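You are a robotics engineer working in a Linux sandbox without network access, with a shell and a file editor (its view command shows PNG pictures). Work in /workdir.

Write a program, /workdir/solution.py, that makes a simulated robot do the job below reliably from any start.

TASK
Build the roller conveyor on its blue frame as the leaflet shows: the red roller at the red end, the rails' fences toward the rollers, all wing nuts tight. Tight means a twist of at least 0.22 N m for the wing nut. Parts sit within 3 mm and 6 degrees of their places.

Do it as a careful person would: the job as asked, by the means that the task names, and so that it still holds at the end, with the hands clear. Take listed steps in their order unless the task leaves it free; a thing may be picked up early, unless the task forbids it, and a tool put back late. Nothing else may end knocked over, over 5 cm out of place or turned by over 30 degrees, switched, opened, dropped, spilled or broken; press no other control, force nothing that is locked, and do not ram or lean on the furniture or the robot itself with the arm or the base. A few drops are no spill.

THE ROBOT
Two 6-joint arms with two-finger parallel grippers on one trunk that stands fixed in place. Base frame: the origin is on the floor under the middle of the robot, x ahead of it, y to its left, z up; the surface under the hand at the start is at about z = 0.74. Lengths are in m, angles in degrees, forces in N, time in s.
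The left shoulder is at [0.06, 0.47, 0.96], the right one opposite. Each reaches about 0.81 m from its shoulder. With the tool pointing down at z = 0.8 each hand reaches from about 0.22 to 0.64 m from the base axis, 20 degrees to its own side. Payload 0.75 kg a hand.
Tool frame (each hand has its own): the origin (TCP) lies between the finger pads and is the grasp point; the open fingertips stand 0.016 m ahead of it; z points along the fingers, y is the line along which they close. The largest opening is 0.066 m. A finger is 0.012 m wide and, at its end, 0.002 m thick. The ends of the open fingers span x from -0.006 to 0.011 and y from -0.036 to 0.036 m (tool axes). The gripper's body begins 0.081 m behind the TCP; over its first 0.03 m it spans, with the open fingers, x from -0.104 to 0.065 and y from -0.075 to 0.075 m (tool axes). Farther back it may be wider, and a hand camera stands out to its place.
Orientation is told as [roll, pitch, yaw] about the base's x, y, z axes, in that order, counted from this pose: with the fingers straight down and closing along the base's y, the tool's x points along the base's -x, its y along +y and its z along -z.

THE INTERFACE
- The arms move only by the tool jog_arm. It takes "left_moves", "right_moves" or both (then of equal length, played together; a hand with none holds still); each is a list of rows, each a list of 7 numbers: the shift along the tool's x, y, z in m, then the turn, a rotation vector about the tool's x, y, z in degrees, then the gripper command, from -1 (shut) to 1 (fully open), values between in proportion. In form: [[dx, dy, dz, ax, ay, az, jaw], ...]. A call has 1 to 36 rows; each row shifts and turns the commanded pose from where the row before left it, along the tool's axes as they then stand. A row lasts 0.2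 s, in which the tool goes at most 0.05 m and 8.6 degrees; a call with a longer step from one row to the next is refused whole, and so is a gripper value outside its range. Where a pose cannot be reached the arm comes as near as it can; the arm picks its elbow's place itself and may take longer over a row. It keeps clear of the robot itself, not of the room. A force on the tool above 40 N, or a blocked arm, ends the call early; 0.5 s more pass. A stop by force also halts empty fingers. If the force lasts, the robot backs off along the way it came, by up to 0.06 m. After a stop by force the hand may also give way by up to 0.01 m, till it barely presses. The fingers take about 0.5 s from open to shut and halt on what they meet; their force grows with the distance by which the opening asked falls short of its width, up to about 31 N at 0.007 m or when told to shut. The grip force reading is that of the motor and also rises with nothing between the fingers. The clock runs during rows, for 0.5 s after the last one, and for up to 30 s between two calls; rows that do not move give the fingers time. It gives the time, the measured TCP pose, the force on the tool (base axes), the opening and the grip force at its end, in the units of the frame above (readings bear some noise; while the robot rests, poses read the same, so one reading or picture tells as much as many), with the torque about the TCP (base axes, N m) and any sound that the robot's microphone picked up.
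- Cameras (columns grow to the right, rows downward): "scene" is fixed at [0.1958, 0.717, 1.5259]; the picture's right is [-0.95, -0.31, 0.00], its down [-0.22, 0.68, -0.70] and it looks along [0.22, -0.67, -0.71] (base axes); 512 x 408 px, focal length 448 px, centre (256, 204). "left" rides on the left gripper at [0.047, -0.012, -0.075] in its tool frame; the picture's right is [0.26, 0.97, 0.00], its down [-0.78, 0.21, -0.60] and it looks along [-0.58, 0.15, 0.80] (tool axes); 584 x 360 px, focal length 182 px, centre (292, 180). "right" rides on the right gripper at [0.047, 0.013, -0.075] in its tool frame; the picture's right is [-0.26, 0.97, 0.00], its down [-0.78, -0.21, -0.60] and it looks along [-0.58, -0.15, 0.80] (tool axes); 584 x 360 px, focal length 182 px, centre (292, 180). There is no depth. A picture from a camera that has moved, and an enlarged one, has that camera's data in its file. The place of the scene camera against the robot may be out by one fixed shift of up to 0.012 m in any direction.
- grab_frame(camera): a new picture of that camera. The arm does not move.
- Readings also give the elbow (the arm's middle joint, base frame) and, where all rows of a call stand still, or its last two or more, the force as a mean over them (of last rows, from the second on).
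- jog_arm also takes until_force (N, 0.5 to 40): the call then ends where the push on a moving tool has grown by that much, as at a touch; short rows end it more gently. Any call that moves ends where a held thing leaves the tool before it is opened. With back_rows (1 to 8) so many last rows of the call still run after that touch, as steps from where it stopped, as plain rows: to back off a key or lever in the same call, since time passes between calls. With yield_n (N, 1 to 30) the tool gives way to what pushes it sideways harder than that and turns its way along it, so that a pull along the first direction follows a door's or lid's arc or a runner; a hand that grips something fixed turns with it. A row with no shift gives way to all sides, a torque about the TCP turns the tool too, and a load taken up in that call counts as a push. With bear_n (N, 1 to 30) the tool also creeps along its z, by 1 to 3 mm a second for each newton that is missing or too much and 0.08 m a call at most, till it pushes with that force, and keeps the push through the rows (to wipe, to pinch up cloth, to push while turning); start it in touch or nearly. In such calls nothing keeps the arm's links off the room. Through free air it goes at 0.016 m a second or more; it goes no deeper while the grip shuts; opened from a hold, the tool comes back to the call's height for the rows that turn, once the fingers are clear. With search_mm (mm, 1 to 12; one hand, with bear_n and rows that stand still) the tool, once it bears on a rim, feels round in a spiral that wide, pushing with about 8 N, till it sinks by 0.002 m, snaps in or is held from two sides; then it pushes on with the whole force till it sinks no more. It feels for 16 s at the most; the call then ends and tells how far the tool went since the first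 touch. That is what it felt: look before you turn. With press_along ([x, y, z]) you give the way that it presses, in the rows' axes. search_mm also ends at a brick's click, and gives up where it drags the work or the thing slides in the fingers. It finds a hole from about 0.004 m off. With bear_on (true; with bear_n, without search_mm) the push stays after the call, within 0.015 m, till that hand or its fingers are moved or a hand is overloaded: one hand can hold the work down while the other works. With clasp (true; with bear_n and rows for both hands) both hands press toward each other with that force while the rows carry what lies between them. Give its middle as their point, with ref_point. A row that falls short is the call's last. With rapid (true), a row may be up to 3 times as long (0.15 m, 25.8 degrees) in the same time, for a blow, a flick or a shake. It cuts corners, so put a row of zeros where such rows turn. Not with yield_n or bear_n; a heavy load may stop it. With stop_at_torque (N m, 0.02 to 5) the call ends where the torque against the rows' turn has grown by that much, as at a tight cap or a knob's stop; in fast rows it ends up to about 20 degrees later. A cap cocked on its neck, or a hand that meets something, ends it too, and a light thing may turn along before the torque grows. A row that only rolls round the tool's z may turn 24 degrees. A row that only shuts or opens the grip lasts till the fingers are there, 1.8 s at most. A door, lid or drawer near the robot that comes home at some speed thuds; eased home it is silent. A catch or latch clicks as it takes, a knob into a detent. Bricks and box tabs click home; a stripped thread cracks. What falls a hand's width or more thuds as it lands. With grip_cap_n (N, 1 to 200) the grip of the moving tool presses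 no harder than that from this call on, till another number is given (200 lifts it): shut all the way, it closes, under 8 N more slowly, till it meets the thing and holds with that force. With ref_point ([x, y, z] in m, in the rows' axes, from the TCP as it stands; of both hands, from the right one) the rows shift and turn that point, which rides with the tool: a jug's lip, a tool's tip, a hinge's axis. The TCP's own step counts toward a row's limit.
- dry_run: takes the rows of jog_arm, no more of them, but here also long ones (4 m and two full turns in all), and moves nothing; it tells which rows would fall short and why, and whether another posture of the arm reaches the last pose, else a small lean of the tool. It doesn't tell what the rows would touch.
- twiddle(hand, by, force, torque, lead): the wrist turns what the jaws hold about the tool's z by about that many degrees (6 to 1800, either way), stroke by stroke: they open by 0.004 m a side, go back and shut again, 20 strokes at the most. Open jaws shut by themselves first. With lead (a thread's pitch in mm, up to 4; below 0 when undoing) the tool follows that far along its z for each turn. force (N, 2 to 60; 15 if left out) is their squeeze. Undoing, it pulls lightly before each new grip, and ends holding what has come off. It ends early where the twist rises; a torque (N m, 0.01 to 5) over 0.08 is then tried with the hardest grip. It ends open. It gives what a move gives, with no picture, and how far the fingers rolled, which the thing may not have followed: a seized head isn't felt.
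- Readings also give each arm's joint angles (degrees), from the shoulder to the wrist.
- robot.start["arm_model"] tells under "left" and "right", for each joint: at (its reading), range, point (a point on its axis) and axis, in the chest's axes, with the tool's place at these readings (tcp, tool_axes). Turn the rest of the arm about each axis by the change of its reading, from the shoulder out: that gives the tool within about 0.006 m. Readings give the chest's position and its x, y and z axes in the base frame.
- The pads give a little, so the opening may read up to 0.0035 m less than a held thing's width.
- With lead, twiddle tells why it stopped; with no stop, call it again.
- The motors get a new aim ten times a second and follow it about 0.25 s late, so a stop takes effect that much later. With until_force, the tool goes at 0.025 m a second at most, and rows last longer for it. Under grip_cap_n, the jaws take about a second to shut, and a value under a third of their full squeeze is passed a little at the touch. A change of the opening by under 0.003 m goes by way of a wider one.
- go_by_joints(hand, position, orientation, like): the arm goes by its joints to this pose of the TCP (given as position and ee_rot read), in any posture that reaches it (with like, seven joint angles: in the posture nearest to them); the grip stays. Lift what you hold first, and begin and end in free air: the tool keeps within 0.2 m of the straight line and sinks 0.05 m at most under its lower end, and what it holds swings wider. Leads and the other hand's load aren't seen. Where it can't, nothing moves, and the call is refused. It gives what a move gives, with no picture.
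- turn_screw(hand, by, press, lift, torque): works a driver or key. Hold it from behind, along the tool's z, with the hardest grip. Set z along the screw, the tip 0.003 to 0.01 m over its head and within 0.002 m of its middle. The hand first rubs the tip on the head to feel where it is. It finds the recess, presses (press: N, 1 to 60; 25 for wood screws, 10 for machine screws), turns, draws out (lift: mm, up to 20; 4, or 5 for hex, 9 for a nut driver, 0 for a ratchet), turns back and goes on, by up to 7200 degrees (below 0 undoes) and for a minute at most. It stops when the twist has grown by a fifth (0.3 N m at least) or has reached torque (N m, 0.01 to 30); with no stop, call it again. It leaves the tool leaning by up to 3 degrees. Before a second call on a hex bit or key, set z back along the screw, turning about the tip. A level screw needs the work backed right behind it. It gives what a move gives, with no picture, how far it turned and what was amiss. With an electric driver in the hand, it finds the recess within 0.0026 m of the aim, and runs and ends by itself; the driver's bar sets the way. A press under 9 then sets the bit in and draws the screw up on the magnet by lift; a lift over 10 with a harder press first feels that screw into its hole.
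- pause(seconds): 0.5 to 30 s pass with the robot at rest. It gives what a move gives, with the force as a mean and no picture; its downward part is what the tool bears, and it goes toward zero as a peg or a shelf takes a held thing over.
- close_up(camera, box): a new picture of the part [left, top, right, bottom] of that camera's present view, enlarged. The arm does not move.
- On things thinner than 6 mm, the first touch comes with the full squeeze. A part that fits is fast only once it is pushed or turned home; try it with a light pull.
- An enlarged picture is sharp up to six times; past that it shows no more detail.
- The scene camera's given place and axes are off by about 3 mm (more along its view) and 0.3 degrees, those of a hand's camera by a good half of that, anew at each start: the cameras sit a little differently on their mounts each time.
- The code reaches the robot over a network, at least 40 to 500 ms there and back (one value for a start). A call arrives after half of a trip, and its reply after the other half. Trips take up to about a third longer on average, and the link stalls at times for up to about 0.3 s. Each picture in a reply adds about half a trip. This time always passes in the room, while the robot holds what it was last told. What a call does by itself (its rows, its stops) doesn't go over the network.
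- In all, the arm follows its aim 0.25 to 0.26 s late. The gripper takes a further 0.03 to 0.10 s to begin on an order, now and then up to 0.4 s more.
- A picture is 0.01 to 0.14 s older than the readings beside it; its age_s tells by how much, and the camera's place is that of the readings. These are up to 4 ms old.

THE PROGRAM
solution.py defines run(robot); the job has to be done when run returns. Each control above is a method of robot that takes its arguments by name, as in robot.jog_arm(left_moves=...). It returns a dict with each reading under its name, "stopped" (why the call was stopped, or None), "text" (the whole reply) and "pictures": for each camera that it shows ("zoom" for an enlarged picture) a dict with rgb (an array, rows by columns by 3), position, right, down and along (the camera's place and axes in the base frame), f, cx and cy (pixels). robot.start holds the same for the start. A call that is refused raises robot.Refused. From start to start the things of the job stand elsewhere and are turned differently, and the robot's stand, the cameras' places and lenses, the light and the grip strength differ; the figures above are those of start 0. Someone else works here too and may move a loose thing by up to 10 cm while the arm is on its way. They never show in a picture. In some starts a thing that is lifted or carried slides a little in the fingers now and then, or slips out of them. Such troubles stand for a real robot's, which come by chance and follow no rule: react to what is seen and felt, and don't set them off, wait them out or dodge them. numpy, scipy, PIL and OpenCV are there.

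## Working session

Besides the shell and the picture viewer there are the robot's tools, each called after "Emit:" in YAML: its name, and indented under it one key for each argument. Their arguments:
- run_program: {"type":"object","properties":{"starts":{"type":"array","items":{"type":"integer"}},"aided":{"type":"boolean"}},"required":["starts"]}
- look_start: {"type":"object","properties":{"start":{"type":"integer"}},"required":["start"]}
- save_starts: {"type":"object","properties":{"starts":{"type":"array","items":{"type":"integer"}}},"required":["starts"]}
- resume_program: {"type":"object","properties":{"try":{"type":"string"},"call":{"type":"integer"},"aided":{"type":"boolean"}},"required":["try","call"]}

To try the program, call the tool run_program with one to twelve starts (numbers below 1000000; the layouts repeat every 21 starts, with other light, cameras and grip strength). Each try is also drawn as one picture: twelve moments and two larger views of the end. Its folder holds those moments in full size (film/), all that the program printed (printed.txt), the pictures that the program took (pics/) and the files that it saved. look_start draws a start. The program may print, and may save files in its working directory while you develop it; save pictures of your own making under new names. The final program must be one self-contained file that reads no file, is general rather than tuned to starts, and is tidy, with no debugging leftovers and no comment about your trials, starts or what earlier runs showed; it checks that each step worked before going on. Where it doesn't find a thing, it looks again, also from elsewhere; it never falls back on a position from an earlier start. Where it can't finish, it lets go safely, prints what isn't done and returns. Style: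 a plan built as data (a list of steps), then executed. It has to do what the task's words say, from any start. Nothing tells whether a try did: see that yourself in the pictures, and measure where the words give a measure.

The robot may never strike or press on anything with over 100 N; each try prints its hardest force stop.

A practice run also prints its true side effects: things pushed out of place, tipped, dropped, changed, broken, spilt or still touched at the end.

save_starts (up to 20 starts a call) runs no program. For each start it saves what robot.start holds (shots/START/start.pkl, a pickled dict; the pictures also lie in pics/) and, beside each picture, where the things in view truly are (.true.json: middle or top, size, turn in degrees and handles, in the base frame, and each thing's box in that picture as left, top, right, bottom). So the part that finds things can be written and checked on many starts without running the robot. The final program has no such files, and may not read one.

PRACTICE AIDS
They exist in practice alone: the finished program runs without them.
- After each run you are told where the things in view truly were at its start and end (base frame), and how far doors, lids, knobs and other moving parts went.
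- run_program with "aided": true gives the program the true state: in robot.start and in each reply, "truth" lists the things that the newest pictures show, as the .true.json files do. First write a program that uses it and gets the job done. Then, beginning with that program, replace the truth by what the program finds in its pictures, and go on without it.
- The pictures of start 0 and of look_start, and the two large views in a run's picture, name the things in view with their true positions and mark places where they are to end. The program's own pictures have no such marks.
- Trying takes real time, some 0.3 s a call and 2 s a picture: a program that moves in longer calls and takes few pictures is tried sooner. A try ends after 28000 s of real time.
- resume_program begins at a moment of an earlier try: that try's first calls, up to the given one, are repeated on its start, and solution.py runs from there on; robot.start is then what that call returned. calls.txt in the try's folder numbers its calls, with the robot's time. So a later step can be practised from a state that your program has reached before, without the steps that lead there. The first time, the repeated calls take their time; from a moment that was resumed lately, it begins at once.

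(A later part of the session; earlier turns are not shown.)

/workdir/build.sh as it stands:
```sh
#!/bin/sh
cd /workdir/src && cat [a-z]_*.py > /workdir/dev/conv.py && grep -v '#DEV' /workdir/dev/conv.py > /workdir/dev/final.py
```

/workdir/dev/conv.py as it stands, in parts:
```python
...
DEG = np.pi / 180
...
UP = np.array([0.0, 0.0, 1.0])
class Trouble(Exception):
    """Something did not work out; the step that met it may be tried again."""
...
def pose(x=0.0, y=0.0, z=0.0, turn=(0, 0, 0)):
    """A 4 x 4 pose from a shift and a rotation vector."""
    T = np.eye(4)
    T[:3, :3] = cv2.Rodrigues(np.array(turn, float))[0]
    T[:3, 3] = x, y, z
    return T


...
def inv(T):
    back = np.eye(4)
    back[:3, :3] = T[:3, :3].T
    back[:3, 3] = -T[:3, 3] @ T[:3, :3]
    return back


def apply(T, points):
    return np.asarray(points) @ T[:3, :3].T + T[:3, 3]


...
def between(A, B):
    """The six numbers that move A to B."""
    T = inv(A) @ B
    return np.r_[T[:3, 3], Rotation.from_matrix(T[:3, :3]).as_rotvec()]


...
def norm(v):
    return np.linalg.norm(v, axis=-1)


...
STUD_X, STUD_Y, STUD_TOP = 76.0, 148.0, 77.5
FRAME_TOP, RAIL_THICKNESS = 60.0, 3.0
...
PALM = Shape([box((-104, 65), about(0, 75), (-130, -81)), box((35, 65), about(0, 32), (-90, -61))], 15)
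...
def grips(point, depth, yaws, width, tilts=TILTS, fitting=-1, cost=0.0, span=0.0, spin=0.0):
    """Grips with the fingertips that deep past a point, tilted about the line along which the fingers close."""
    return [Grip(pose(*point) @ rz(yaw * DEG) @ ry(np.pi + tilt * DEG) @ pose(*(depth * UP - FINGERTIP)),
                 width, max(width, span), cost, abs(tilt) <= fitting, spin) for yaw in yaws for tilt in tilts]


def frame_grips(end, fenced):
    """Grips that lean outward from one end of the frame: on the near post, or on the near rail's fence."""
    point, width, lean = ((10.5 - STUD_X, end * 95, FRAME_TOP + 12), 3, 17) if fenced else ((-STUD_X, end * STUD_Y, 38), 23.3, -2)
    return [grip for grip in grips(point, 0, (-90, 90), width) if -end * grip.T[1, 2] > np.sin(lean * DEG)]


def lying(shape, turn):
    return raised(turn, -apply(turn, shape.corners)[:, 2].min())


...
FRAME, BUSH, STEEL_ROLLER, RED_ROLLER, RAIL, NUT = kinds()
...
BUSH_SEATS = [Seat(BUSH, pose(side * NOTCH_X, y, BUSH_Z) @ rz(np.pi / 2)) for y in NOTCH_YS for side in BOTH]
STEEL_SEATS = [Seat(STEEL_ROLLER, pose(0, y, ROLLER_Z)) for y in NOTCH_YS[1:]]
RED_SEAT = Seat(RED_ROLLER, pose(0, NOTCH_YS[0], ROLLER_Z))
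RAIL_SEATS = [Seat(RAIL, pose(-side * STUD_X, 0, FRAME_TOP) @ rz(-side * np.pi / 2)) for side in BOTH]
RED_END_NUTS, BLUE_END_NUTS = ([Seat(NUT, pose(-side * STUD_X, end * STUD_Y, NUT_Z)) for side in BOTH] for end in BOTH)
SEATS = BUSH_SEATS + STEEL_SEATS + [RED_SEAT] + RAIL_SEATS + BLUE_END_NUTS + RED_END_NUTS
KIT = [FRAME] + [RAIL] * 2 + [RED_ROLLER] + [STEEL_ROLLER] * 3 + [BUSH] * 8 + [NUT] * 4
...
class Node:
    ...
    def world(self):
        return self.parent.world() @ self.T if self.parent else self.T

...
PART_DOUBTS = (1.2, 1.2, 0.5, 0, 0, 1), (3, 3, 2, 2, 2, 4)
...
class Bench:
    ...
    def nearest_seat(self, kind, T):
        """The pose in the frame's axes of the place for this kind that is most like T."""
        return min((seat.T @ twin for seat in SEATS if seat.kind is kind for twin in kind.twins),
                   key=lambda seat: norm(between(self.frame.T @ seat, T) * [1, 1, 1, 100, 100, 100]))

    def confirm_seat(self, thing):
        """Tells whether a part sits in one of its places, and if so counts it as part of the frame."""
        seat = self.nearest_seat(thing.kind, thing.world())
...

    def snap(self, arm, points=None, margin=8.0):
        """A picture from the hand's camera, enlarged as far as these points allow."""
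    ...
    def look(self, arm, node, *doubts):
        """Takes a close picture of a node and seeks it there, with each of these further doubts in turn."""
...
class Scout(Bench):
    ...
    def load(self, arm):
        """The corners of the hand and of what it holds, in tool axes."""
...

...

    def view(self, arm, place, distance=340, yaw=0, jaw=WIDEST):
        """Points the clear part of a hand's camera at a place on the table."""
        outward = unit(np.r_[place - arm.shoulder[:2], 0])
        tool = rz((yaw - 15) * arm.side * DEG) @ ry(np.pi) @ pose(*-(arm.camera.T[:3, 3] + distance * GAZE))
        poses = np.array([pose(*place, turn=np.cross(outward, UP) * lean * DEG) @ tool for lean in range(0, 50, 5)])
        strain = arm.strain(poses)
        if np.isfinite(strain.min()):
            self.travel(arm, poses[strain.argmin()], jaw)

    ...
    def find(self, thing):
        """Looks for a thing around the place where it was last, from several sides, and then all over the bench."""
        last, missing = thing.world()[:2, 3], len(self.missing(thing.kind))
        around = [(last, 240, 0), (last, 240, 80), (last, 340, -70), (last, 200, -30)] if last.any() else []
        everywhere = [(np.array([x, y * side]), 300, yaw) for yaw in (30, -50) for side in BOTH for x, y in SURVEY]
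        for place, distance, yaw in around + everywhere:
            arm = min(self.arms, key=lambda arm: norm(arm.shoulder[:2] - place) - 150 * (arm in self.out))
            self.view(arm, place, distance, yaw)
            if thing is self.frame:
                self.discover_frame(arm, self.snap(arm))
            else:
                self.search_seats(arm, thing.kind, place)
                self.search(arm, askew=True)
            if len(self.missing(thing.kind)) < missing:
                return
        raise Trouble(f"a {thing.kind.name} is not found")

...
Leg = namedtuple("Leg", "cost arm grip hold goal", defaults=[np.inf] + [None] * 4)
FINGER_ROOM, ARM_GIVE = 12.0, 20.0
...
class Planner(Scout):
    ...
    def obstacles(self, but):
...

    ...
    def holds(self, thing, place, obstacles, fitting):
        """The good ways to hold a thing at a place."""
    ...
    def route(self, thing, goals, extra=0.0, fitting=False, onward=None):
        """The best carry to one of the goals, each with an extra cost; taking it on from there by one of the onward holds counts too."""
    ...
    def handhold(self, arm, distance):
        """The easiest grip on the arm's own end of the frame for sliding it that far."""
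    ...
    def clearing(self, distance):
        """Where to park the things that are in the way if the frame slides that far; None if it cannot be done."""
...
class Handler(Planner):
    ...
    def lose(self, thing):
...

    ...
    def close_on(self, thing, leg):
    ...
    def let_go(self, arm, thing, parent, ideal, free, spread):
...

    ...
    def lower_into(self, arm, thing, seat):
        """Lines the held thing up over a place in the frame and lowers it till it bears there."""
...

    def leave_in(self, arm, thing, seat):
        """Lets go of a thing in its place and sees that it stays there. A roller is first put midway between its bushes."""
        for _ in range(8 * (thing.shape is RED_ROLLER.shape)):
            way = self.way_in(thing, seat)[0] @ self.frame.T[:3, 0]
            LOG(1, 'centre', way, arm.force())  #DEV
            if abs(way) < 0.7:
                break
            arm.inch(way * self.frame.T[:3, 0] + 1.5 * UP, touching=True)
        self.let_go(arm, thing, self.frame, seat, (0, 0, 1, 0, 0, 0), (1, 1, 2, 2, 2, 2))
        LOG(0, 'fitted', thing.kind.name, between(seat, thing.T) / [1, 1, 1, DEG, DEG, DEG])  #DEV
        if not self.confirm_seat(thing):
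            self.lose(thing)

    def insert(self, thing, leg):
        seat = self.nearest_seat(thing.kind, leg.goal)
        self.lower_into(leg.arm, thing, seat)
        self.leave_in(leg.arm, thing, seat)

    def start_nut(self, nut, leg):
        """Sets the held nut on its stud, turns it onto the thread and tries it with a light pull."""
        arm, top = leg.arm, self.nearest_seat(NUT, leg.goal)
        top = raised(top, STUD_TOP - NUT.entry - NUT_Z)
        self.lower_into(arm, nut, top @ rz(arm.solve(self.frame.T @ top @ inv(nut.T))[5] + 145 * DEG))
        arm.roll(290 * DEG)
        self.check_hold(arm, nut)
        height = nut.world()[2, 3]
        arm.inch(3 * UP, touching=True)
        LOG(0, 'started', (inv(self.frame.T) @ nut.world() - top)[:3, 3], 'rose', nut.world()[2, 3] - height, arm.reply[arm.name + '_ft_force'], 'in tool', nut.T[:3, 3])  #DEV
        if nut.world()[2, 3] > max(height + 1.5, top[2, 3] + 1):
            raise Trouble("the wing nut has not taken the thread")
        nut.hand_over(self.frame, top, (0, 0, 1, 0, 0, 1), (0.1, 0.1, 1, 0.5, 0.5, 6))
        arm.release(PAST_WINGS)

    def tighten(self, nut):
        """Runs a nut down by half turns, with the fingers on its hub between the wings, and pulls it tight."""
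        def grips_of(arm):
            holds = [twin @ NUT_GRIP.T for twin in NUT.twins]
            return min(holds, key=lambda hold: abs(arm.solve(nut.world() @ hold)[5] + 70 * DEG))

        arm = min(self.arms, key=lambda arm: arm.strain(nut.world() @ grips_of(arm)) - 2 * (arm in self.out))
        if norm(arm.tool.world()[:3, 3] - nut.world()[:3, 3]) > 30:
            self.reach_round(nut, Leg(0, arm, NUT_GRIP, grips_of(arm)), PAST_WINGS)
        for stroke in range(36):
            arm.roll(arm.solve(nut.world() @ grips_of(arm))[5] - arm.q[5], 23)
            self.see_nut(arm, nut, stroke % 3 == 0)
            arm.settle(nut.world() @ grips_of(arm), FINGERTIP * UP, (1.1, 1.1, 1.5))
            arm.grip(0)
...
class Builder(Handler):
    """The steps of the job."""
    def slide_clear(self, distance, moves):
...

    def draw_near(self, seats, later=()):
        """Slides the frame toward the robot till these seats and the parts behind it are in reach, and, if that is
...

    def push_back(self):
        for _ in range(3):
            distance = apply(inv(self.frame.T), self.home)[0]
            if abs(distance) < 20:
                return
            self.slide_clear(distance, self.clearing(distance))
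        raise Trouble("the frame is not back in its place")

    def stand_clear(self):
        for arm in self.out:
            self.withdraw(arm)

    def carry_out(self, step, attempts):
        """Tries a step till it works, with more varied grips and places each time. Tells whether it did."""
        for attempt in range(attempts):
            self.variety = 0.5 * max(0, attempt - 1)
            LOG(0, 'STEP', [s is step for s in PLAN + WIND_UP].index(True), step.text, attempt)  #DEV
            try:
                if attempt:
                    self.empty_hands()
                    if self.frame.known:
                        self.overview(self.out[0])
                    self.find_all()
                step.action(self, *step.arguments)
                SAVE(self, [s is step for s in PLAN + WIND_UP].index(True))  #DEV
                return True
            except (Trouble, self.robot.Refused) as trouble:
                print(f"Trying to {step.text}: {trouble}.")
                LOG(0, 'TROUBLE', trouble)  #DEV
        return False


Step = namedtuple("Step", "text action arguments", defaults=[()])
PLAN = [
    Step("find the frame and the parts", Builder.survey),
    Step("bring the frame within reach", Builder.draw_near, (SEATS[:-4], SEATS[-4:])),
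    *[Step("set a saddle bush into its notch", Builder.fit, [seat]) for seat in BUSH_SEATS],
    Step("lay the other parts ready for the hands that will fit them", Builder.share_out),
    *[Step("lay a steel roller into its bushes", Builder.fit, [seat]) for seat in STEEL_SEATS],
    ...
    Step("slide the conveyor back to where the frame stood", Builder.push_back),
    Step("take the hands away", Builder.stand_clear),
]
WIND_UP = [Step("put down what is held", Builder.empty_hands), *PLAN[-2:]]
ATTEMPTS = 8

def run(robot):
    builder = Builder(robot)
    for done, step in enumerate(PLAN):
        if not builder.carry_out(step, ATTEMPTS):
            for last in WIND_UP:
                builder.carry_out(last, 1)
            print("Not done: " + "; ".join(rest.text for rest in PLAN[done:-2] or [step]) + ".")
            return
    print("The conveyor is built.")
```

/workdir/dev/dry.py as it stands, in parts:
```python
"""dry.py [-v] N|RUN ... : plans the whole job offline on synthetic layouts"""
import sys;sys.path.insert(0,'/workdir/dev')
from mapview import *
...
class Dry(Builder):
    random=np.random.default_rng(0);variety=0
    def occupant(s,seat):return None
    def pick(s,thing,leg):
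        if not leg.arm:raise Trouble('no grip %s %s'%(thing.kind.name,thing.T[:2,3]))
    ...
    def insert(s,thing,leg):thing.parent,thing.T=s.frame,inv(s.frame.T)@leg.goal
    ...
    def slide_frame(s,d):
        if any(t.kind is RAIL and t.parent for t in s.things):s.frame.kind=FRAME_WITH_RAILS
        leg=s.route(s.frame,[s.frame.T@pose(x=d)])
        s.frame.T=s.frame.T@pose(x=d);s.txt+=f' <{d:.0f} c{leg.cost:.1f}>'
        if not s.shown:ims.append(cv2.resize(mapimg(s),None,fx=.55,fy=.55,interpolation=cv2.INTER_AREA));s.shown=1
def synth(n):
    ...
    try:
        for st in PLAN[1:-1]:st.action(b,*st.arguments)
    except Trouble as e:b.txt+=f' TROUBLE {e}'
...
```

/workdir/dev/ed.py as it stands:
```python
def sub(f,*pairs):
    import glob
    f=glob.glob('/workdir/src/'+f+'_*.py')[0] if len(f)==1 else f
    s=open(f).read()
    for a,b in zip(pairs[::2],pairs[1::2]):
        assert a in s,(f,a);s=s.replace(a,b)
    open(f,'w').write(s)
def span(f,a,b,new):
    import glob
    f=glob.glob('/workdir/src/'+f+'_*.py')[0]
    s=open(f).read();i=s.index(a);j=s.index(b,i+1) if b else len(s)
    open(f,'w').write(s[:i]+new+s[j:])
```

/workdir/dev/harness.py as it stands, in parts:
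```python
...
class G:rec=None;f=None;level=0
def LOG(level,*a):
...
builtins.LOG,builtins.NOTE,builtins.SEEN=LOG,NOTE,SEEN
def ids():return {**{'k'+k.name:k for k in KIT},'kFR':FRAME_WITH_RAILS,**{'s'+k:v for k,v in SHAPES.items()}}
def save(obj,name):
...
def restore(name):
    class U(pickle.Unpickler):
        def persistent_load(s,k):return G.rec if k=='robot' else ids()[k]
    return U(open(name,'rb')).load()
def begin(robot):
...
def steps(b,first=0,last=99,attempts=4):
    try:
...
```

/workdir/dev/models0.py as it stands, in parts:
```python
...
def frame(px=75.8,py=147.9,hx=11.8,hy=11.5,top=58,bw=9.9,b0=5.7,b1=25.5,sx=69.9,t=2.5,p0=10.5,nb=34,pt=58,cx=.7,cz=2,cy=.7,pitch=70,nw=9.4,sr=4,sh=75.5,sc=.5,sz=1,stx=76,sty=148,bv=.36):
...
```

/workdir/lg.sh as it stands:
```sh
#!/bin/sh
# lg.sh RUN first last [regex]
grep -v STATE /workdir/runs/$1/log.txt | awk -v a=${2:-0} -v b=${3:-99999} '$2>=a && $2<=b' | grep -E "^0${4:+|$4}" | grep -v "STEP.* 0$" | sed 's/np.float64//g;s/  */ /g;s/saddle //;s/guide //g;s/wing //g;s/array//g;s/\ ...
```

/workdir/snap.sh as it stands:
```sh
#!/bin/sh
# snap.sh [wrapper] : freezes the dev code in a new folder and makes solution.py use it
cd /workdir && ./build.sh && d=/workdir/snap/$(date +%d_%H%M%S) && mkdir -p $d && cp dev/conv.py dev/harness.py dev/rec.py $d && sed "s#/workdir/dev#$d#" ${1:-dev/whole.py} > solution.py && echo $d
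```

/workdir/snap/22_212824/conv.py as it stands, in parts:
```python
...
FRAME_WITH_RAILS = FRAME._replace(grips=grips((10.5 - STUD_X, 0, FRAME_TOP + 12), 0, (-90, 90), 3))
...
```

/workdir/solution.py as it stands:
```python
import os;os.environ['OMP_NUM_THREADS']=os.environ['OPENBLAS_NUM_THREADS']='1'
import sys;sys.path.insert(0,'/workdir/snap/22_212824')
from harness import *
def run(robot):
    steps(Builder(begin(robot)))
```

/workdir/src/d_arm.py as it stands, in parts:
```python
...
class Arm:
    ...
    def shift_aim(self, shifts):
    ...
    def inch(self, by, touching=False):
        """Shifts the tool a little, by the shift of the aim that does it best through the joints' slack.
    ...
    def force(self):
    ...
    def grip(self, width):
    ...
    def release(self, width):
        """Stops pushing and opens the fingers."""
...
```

```bash
cd /workdir && export OMP_NUM_THREADS=1 && cat > /tmp/e4.py <<'EOF'
import sys;sys.path.insert(0,'/workdir/dev')
from ed import *
span('i','    def leave_in','    def start_nut','''    def insert(self, thing, leg):
        seat = self.nearest_seat(thing.kind, leg.goal)
        self.lower_into(leg.arm, thing, seat)
        if thing.shape is RED_ROLLER.shape:
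            self.work_midway(leg.arm, thing)
        self.let_go(leg.arm, thing, self.frame, seat, (0, 0, 1, 0, 0, 0), (1, 1, 2, 2, 2, 2))
        LOG(0, 'fitted', thing.kind.name, between(seat, thing.T) / [1, 1, 1, DEG, DEG, DEG])  #DEV
        if not self.confirm_seat(thing):
            self.lose(thing)

    def work_midway(self, arm, roller):
        """Works the gripped roller along its axle till it lies midway between its bushes."""
        in_hand = (inv(arm.tool.world()) @ roller.world())[:3, 3]
        arm.inch(UP, touching=True)
        for _ in range(12):
            off = apply(inv(self.frame.T) @ arm.tool.world(), in_hand)[0]
            LOG(1, 'centre', apply(inv(self.frame.T) @ arm.tool.world(), in_hand), arm.force())  #DEV
            if abs(off) < 0.8:
                return
            arm.shift_aim([-1.5 * np.sign(off) * self.frame.T[:3, 0]])

    def off_centre(self, roller):
        """Looks from above how far a fitted roller has wandered along its axle."""
        arm = self.nearest_arm(roller.world()[:2, 3])
        self.view(arm, roller.world()[:2, 3], 240)
        if not self.look(arm, self.frame):
            self.lose(self.frame)
        if not self.look(arm, roller, (2, 0.2, 0.2, 0, 0, 0), *PART_DOUBTS):
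            raise Trouble(f"the {roller.kind.name} is not seen in its place")
        LOG(0, 'off', roller.kind.name, roller.T[:3, 3])  #DEV
        return abs(roller.T[0, 3])

''')
sub('g','''            arm = min(self.arms, key=lambda arm: norm(arm.shoulder[:2] - place) - 150 * (arm in self.out))
''','''            arm = self.nearest_arm(place)
''','''    def view(self, arm''','''    def nearest_arm(self, place):
        return min(self.arms, key=lambda arm: norm(arm.shoulder[:2] - place) - 150 * (arm in self.out))

    def view(self, arm''')
span('j','    def push_back','    def stand_clear','''    def push_back(self):
        for _ in range(3):
            distance = apply(inv(self.frame.T), self.home)[0]
            if distance < 30:
                return
            self.slide_clear(distance - 15, self.clearing(distance - 15))
        raise Trouble("the frame is not back in its place")

    def centre(self, seat):
        roller = self.occupant(seat)
        if not self.holds(roller, roller.world(), self.obstacles(roller), True):
            self.draw_near([seat])
        leg = min([Leg()] + self.holds(roller, roller.world(), self.obstacles(roller), True), key=lambda leg: leg.cost)
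        self.close_on(roller, leg)
        try:
            self.work_midway(leg.arm, roller)
        finally:
            leg.arm.release(leg.arm.opening + FINGER_ROOM)
        roller.T = pose(x=-roller.T[0, 3]) @ roller.T

    def centre_rollers(self):
        for _ in range(4):
            strays = [seat for seat in ROLLER_SEATS if self.off_centre(self.occupant(seat)) > 1.5]
            if not strays:
                return
            for seat in strays:
                self.centre(seat)
            self.push_back()
        raise Trouble("a roller does not stay midway between its bushes")

''')
sub('j','''    Step("take the hands away", Builder.stand_clear),
]
WIND_UP = [Step("put down what is held", Builder.empty_hands), *PLAN[-2:]]
''','''    Step("centre the rollers between their bushes", Builder.centre_rollers),
    Step("take the hands away", Builder.stand_clear),
]
WIND_UP = [Step("put down what is held", Builder.empty_hands), PLAN[-3], PLAN[-1]]
''','''for rest in PLAN[done:-2] or [step])''','''for rest in PLAN[done:-3] or [step])''')
sub('b','''SEATS = BUSH_SEATS + STEEL_SEATS + [RED_SEAT] + RAIL_SEATS''','''ROLLER_SEATS = [RED_SEAT] + STEEL_SEATS
SEATS = BUSH_SEATS + ROLLER_SEATS + RAIL_SEATS''')
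sub('dev/harness.py',"'kFR':FRAME_WITH_RAILS","'kFR':FRAME","    return U(open(name,'rb')).load()","    b=U(open(name,'rb')).load();b.fingers=[f for a in b.arms for f in a.fingers];return b")
sub('dev/dry.py','''        if any(t.kind is RAIL and t.parent for t in s.things):s.frame.kind=FRAME_WITH_RAILS
        leg=s.route(s.frame,[s.frame.T@pose(x=d)])
        s.frame.T=s.frame.T@pose(x=d);s.txt+=f' <{d:.0f} c{leg.cost:.1f}>'
''','''        legs=[s.handhold(a,d) for a in s.arms]
        s.frame.T=s.frame.T@pose(x=d);s.txt+=f' <{d:.0f}'+''.join(f' c{l.cost:.1f}/{np.arccos(-l.hold[2,2])/DEG if l.arm else 99:.0f}' for l in legs)+'>'
''','''    def occupant(s,seat):return None
''','''    def centre_rollers(s):s.txt+=' ctr'+str([round(float(min([99]+[l.cost for l in s.holds(r,r.world(),s.obstacles(r),True)])),1) for r in map(s.occupant,ROLLER_SEATS)])
''','st.action(b,*st.arguments)','getattr(b,st.action.__name__)(*st.arguments)')
EOF
python /tmp/e4.py && ./build.sh; (python dev/dry.py 0 1 2 3 4 5 6 7 8 9 > /tmp/d1.txt & python dev/dry.py 10 11 12 13 14 15 16 17 18 19 > /tmp/d2.txt; wait); cat /tmp/d1.txt /tmp/d2.txt | sed -E 's/ [a-z]{2}[LR][0-9/!*]+//g'
```

```text
0 13s  <-88 c0.0/0 c0.0/0> <-56 c0.9/20 c1.0/20> <129 c0.9/20 c1.0/20> ctr[0.5, 0.5, 0.1, 0.0]
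1 14s  <-72 c0.1/0 c0.1/0> <-96 c0.9/20 c1.0/20> <153 c1.0/20 c1.0/20> ctr[0.8, 0.4, 0.1, 0.0]
2 15s  <-120 c0.0/0 c0.0/0> <105 c0.9/20 c1.0/20> ctr[0.7, 0.3, 0.0, 0.0]
3 15s  <-120 c0.0/0 c0.0/0> <105 c0.9/20 c1.0/20> ctr[0.7, 0.6, 0.1, 0.0]
4 13s  <-88 c0.2/5 c0.1/0> <-80 c0.9/20 c1.0/20> <153 c1.2/20 c1.0/20> ctr[1.1, 0.4, 0.1, 0.0]
5 12s  <-80 c0.0/0 c0.0/0> <-48 c1.0/20 c0.9/20> <113 c1.0/20 c0.9/20> ctr[0.1, 0.6, 1.3, 0.3]
6 12s  <-56 c0.0/0 c0.0/0> <-56 c1.0/20 c0.9/20> <97 c1.0/20 c0.9/20> ctr[0.0, 0.3, 0.9, 0.2]
7 13s  <-120 c0.0/0 c0.0/0> <105 c1.0/20 c1.0/20> ctr[0.0, 0.4, 0.7, 0.1]
8 27s  <-72 c0.3/10 c0.1/0> <-88 c0.9/20 cinf/99> <145 c1.7/25 c1.0/20> ctr[0.0, 0.0, 0.0, 0.0]
9 14s  <-48 c0.0/0 c0.0/0> <-72 c1.0/20 c0.9/20> <105 c1.0/20 c0.9/20> ctr[0.0, 0.3, 1.1, 0.2]
10 10s  <-120 c0.0/0 c0.0/0> <105 c1.0/20 c0.9/20> ctr[0.0, 0.3, 1.1, 0.2]
11 9s  <-120 c0.0/0 c0.0/0> <105 c0.9/20 c1.0/20> ctr[0.4, 0.6, 0.1, 0.0]
12 11s  <-120 c0.0/0 c0.1/5> <-48 c1.0/20 c0.9/20> <153 c1.0/20 c1.1/20> ctr[0.2, 1.1, 2.4, 0.6]
13 13s  <-64 c0.0/0 c0.0/0> <-72 c1.0/20 c0.9/20> <121 c1.0/20 c0.9/20> ctr[0.0, 0.3, 1.3, 0.3]
14 14s  <-120 c0.0/0 c0.0/0> <105 c1.0/20 c0.9/20> ctr[0.0, 0.3, 0.7, 0.1]
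15 15s  <-120 c0.0/0 c0.0/0> <105 c1.0/20 c1.0/20> ctr[0.0, 0.6, 0.8, 0.2]
16 11s  <-48 c0.2/5 c0.1/0> <-120 c0.9/20 c1.0/20> <153 c1.2/20 c1.0/20> ctr[0.9, 0.2, 0.0, 0.0]
17 14s  <-72 c0.3/10 c0.1/0> <-96 c0.9/20 c1.0/20> <153 c1.4/20 c1.0/20> ctr[1.1, 0.2, 0.0, 0.0]
18 17s  <-120 c0.0/0 c0.0/0> <105 c0.9/20 c1.0/20> ctr[0.7, 0.3, 0.0, 0.0]
19 17s  <-120 c0.0/0 c0.0/0> <105 c1.0/20 c1.0/20> ctr[0.7, 2.5, 0.9, 0.2]
```

```bash
cd /workdir && export OMP_NUM_THREADS=1 && cat > /tmp/e5.py <<'EOF'
import sys;sys.path.insert(0,'/workdir/dev')
from ed import *
span('b','def frame_grips','def lying','''def frame_grips(end, fenced):
    """Grips that keep the hand over one half of the frame: on the near post, or on the near rail's fence."""
    point, width = ((10.5 - STUD_X, end * 95, FRAME_TOP + 12), 3) if fenced else ((-STUD_X, end * STUD_Y, 38), 23.3)
    return [grip for grip in grips(point, 0, (-90, 90), width)
            if end * grip.T[1, 2] < 0.01 and (end * apply(grip.T, PALM.corners)[:, 1]).min() > 22]


''')
EOF
python /tmp/e5.py && ./build.sh; python dev/dry.py 8 | sed -E 's/ [a-z]{2}[LR][0-9/!*]+//g'; grep -h "STATE" runs/022_start1/log.txt | awk '{print $2,$5}' | grep -v held | tr '\n' ';'
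```

```text
8 26s  <-72 c0.3/10 c0.1/0> <-88 c0.9/20 c0.3/0> <145 c1.7/25 c0.3/0> ctr[0.0, 0.0, 0.0, 0.0]
111 0;183 1;216 2;251 3;282 4;340 5;373 6;425 7;490 8;540 9;639 10;672 11;701 12;736 13;787 14;996 15;1026 16;1026 17;1128 18;1230 19;1230 20;1371 21;1486 22;1542 23;1543 24;1543 end;
```

```bash
cd /workdir && cat > mkres.sh <<'EOF'
#!/bin/sh
# mkres.sh RUN STATE first last : solution.py resumes from that state
cat > /tmp/res.py <<EOT
import os;os.environ['OMP_NUM_THREADS']=os.environ['OPENBLAS_NUM_THREADS']='1'
import sys;sys.path.insert(0,'/workdir/dev')
from harness import *
def run(robot):
    begin(robot);steps(restore('/workdir/runs/$1/state_$2.pkl'),$3,$4,${5:-4})
EOT
./snap.sh /tmp/res.py; grep "STATE $2 " runs/$1/log.txt
EOF
chmod +x mkres.sh; ./mkres.sh 022_start1 0 1 5
```

```text
/workdir/snap/22_222441
0 111 154s STATE 0 21:35:07
```

Emit:
resume_program:
  try: "022_start1"
  call: 111

```text
start 1: the program ran to its end; ended at 452 s after 204 calls; force stops 0; side effects: none; picture: runs/023_start1/film.png
truly, at the start (base frame, m): saddle bush middle [0.359, -0.266, 0.754], turned 85.0 degrees; saddle bush middle [0.628, -0.192, 0.754], turned 131.0 degrees; saddle bush middle [0.43, -0.164, 0.754], turned -80.0 degrees; saddle bush middle [0.348, -0.325, 0.754], turned 165.0 degrees; saddle bush middle [0.379, -0.169, 0.754], turned -108.0 degrees; saddle bush middle [0.618, -0.124, 0.754], turned 152.0 degrees; saddle bush middle [0.702, -0.209, 0.754], turned 168.0 degrees; saddle bush middle [0.441, -0.261, 0.754], turned -57.0 degrees; steel roller middle [0.329, 0.433, 0.775], turned -22.0 degrees; steel roller middle [0.53, 0.353, 0.775], turned -22.0 degrees; steel roller middle [0.463, 0.379, 0.775], turned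 -22.0 degrees; brake roller middle [0.396, 0.406, 0.775], turned -22.0 degrees; guide rail middle [0.352, 0.059, 0.755], turned -92.0 degrees; guide rail middle [0.283, 0.073, 0.755], turned -92.0 degrees; wing nut middle [0.308, -0.253, 0.75], turned -71.0 degrees; wing nut middle [0.492, -0.153, 0.75], turned -71.0 degrees
truly, at the end (base frame, m): saddle bush middle [0.317, 0.039, 0.786], turned 89.0 degrees; saddle bush middle [0.628, -0.192, 0.754], turned 131.0 degrees; saddle bush middle [0.43, -0.164, 0.754], turned -80.0 degrees; saddle bush middle [0.456, -0.033, 0.786], turned -91.0 degrees; saddle bush middle [0.315, -0.031, 0.786], turned -91.0 degrees; saddle bush middle [0.618, -0.124, 0.754], turned 152.0 degrees; saddle bush middle [0.702, -0.209, 0.754], turned 168.0 degrees; saddle bush middle [0.441, -0.261, 0.754], turned -57.0 degrees; steel roller middle [0.329, 0.433, 0.775], turned -22.0 degrees; steel roller middle [0.53, 0.353, 0.775], turned -22.0 degrees; steel roller middle [0.463, 0.379, 0.775], turned -22.0 degrees; brake roller middle [0.396, 0.406, 0.775], turned -22.0 degrees; guide rail middle [0.64, 0.281, 0.755], turned -89.0 degrees; guide rail middle [0.267, 0.076, 0.755], turned -90.0 degrees; wing nut middle [0.308, -0.253, 0.75], turned -71.0 degrees; wing nut middle [0.492, -0.153, 0.75], turned -71.0 degrees
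cpu 8 s, 117 MB
```

```bash
cd /workdir; ./lg.sh 023_start1 0 999 "slid|gripped|down" | cut -c1-110 | awk '!/slid /||NR%3==0'
```

```text
0 0s draw -120 strain [0.36] [0.23] [('rail', ([283., 70]), ([267., 72])), ('rail', ([352., 55]), ([639., 276]
0 0s pick rail [283 70 0] left cost 0.01 lean 0 w 3 to [267 72 0]
8 169s gripped 2.20 32.90
17 181s pick rail [352 55 0] left cost 1.29 lean 10 w 3 to [639 276 0]
23 190s gripped 2.30 33.10
32 206s slide -120 [((0.025772820010134305), ([-0.01, -1 , -0 , 0 , 0 , -1 ])), ((0.0454047787353659), ([0.01,
44 223s gripped 23.70 33.20
60 245s gripped 24.00 33.20
61 246s slid left [-1.97 -0.01 0.43] [15.3 -8.1 -1.5] 23.70
64 250s slid left [-8.01 -0.56 0.42] [13 -7 0] 23.70
67 254s slid left [-14.85 0.15 0.31] [12.1 -4.1 -0.8] 23.70
70 258s slid right [-21.18 1.25 -0.09] [15.7 6.5 -1.3] 24.00
73 262s slid left [-31.94 1.76 0.69] [13.3 -2.1 -1.5] 23.70
76 266s slid right [-40.05 0.89 -0.11] [14.1 4 -2.1] 24.00
79 270s slid left [-52.46 0.71 0.79] [14.5 -0.7 -4 ] 23.70
82 274s slid left [-58.97 1.16 0.98] [13.3 1.4 -0.1] 23.70
85 278s slid right [-69.81 1.36 -0.17] [14.2 3.4 -3.5] 24.10
88 282s slid left [-78.19 1.4 0.78] [11.5 2 -0.3] 23.70
91 286s slid right [-89.96 1.71 -0.14] [12.9 1.7 -2 ] 24.10
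94 290s slid left [-100.28 1.66 1.19] [12.5 1.9 0.4] 23.70
97 294s slid right [-112.78 1.68 -0.25] [13 1.3 -4 ] 24.00
100 298s slid left [-120.39 1.54 1.19] [10.8 1.9 0.1] 23.70
108 316s frame at [386.77 68.61 -0.11 0.02 -0.01 -1.04]
108 316s pick bush [379 -172 0] right cost 0.01 lean 0 w 14 to [315 -35 32]
114 327s gripped 13.60 33.40
128 343s down [0.2 0.36 -24.17] [0.35 0.63 0.27] [3.3 5 -0.7]
129 345s down [-0.09 -0.61 -18.36] [0.24 0.54 0.34] [-1.5 -4.3 2.9]
130 347s down [0.03 -0.55 -14.6 ] [0.42 0.95 0.39] [1.7 1.3 2.2]
131 348s down [0.14 -0.75 -9.96] [0.59 1.27 0.35] [2.4 1.5 2.7]
132 350s down [-0.04 -0.47 -5.98] [0.59 1.07 0.34] [-1.5 -3.5 2.1]
133 352s down [-0 -0.61 -1.75] [0.66 1.28 0.3 ] [1.2 0.5 3.5]
134 354s down [-0.08 -0.62 -0.05] [0.66 1.28 0.39] [-0.3 -1.1 7.8]
135 355s down [-0.08 -0.62 -0.04] [0.66 1.28 0.39] [-3.2 -6.2 7.4]
139 359s fitted bush [0.21 0.3 0.54 0.09 -0.05 -0.17]
139 359s pick bush [347 -328 0] right cost 0.37 lean 10 w 14 to [455 -38 32]
146 372s gripped 13.40 32.60
157 387s down [0.42 0.16 -24.62] [-0.32 -0.12 0.24] [2.1 3.2 1.6]
158 389s down [0.29 0.06 -18.43] [-0.03 0.08 0.27] [-8.5 -8.4 1.1]
159 391s down [0.12 -0.25 -10.95] [-0.49 -0.34 0.17] [4.3 4.4 0.7]
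160 393s down [-0.05 -0.14 -4.39] [-0.19 0.06 0.11] [-5.9 -6.5 1.8]
161 394s down [-0.25 -0.66 0.41] [-0.09 0.06 0.17] [-8.1 -9 3.4]
162 396s down [-0.54 -0.81 0.53] [-0.09 -0.04 0.17] [5.6 3.1 8.7]
166 400s fitted bush [-0.34 0.09 0.42 -0.15 0.16 0.02]
166 400s pick bush [358 -268 0] right cost 0.11 lean 5 w 14 to [317 35 32]
177 415s gripped 13.60 33.40
193 435s down [0.24 0.52 -21.8 ] [0.06 0.4 -0.24] [4.9 6.8 1.5]
194 437s down [-0.18 -0.33 -16.89] [-0.04 0.3 -0.26] [-1.1 -0.2 2.9]
195 439s down [-0.12 -0.34 -12.4 ] [-0.14 0.1 -0.28] [-3.3 -7.4 3 ]
196 441s down [-0.73 -0.27 -9.72] [-0.05 0.11 -0.19] [-0.2 -0.6 3 ]
197 442s down [-0.67 -0.22 -6.82] [-0.15 0.01 -0.21] [-3.5 -6.9 2 ]
198 444s down [-0.84 -0.29 -2.43] [-0.16 -0.09 -0.22] [-4 -7.5 3.2]
199 446s down [-0.84 -0.53 0.43] [0.21 0.74 -0.17] [4.1 5.1 8.9]
200 448s down [-0.89 -0.45 0.33] [0.4 0.95 -0.07] [4.3 5.3 8.5]
204 451s fitted bush [0.16 -0.6 -0.02 0.16 0.29 0.29]
```

```bash
cd /workdir && ./snap.sh
```

```text
/workdir/snap/22_223041
```

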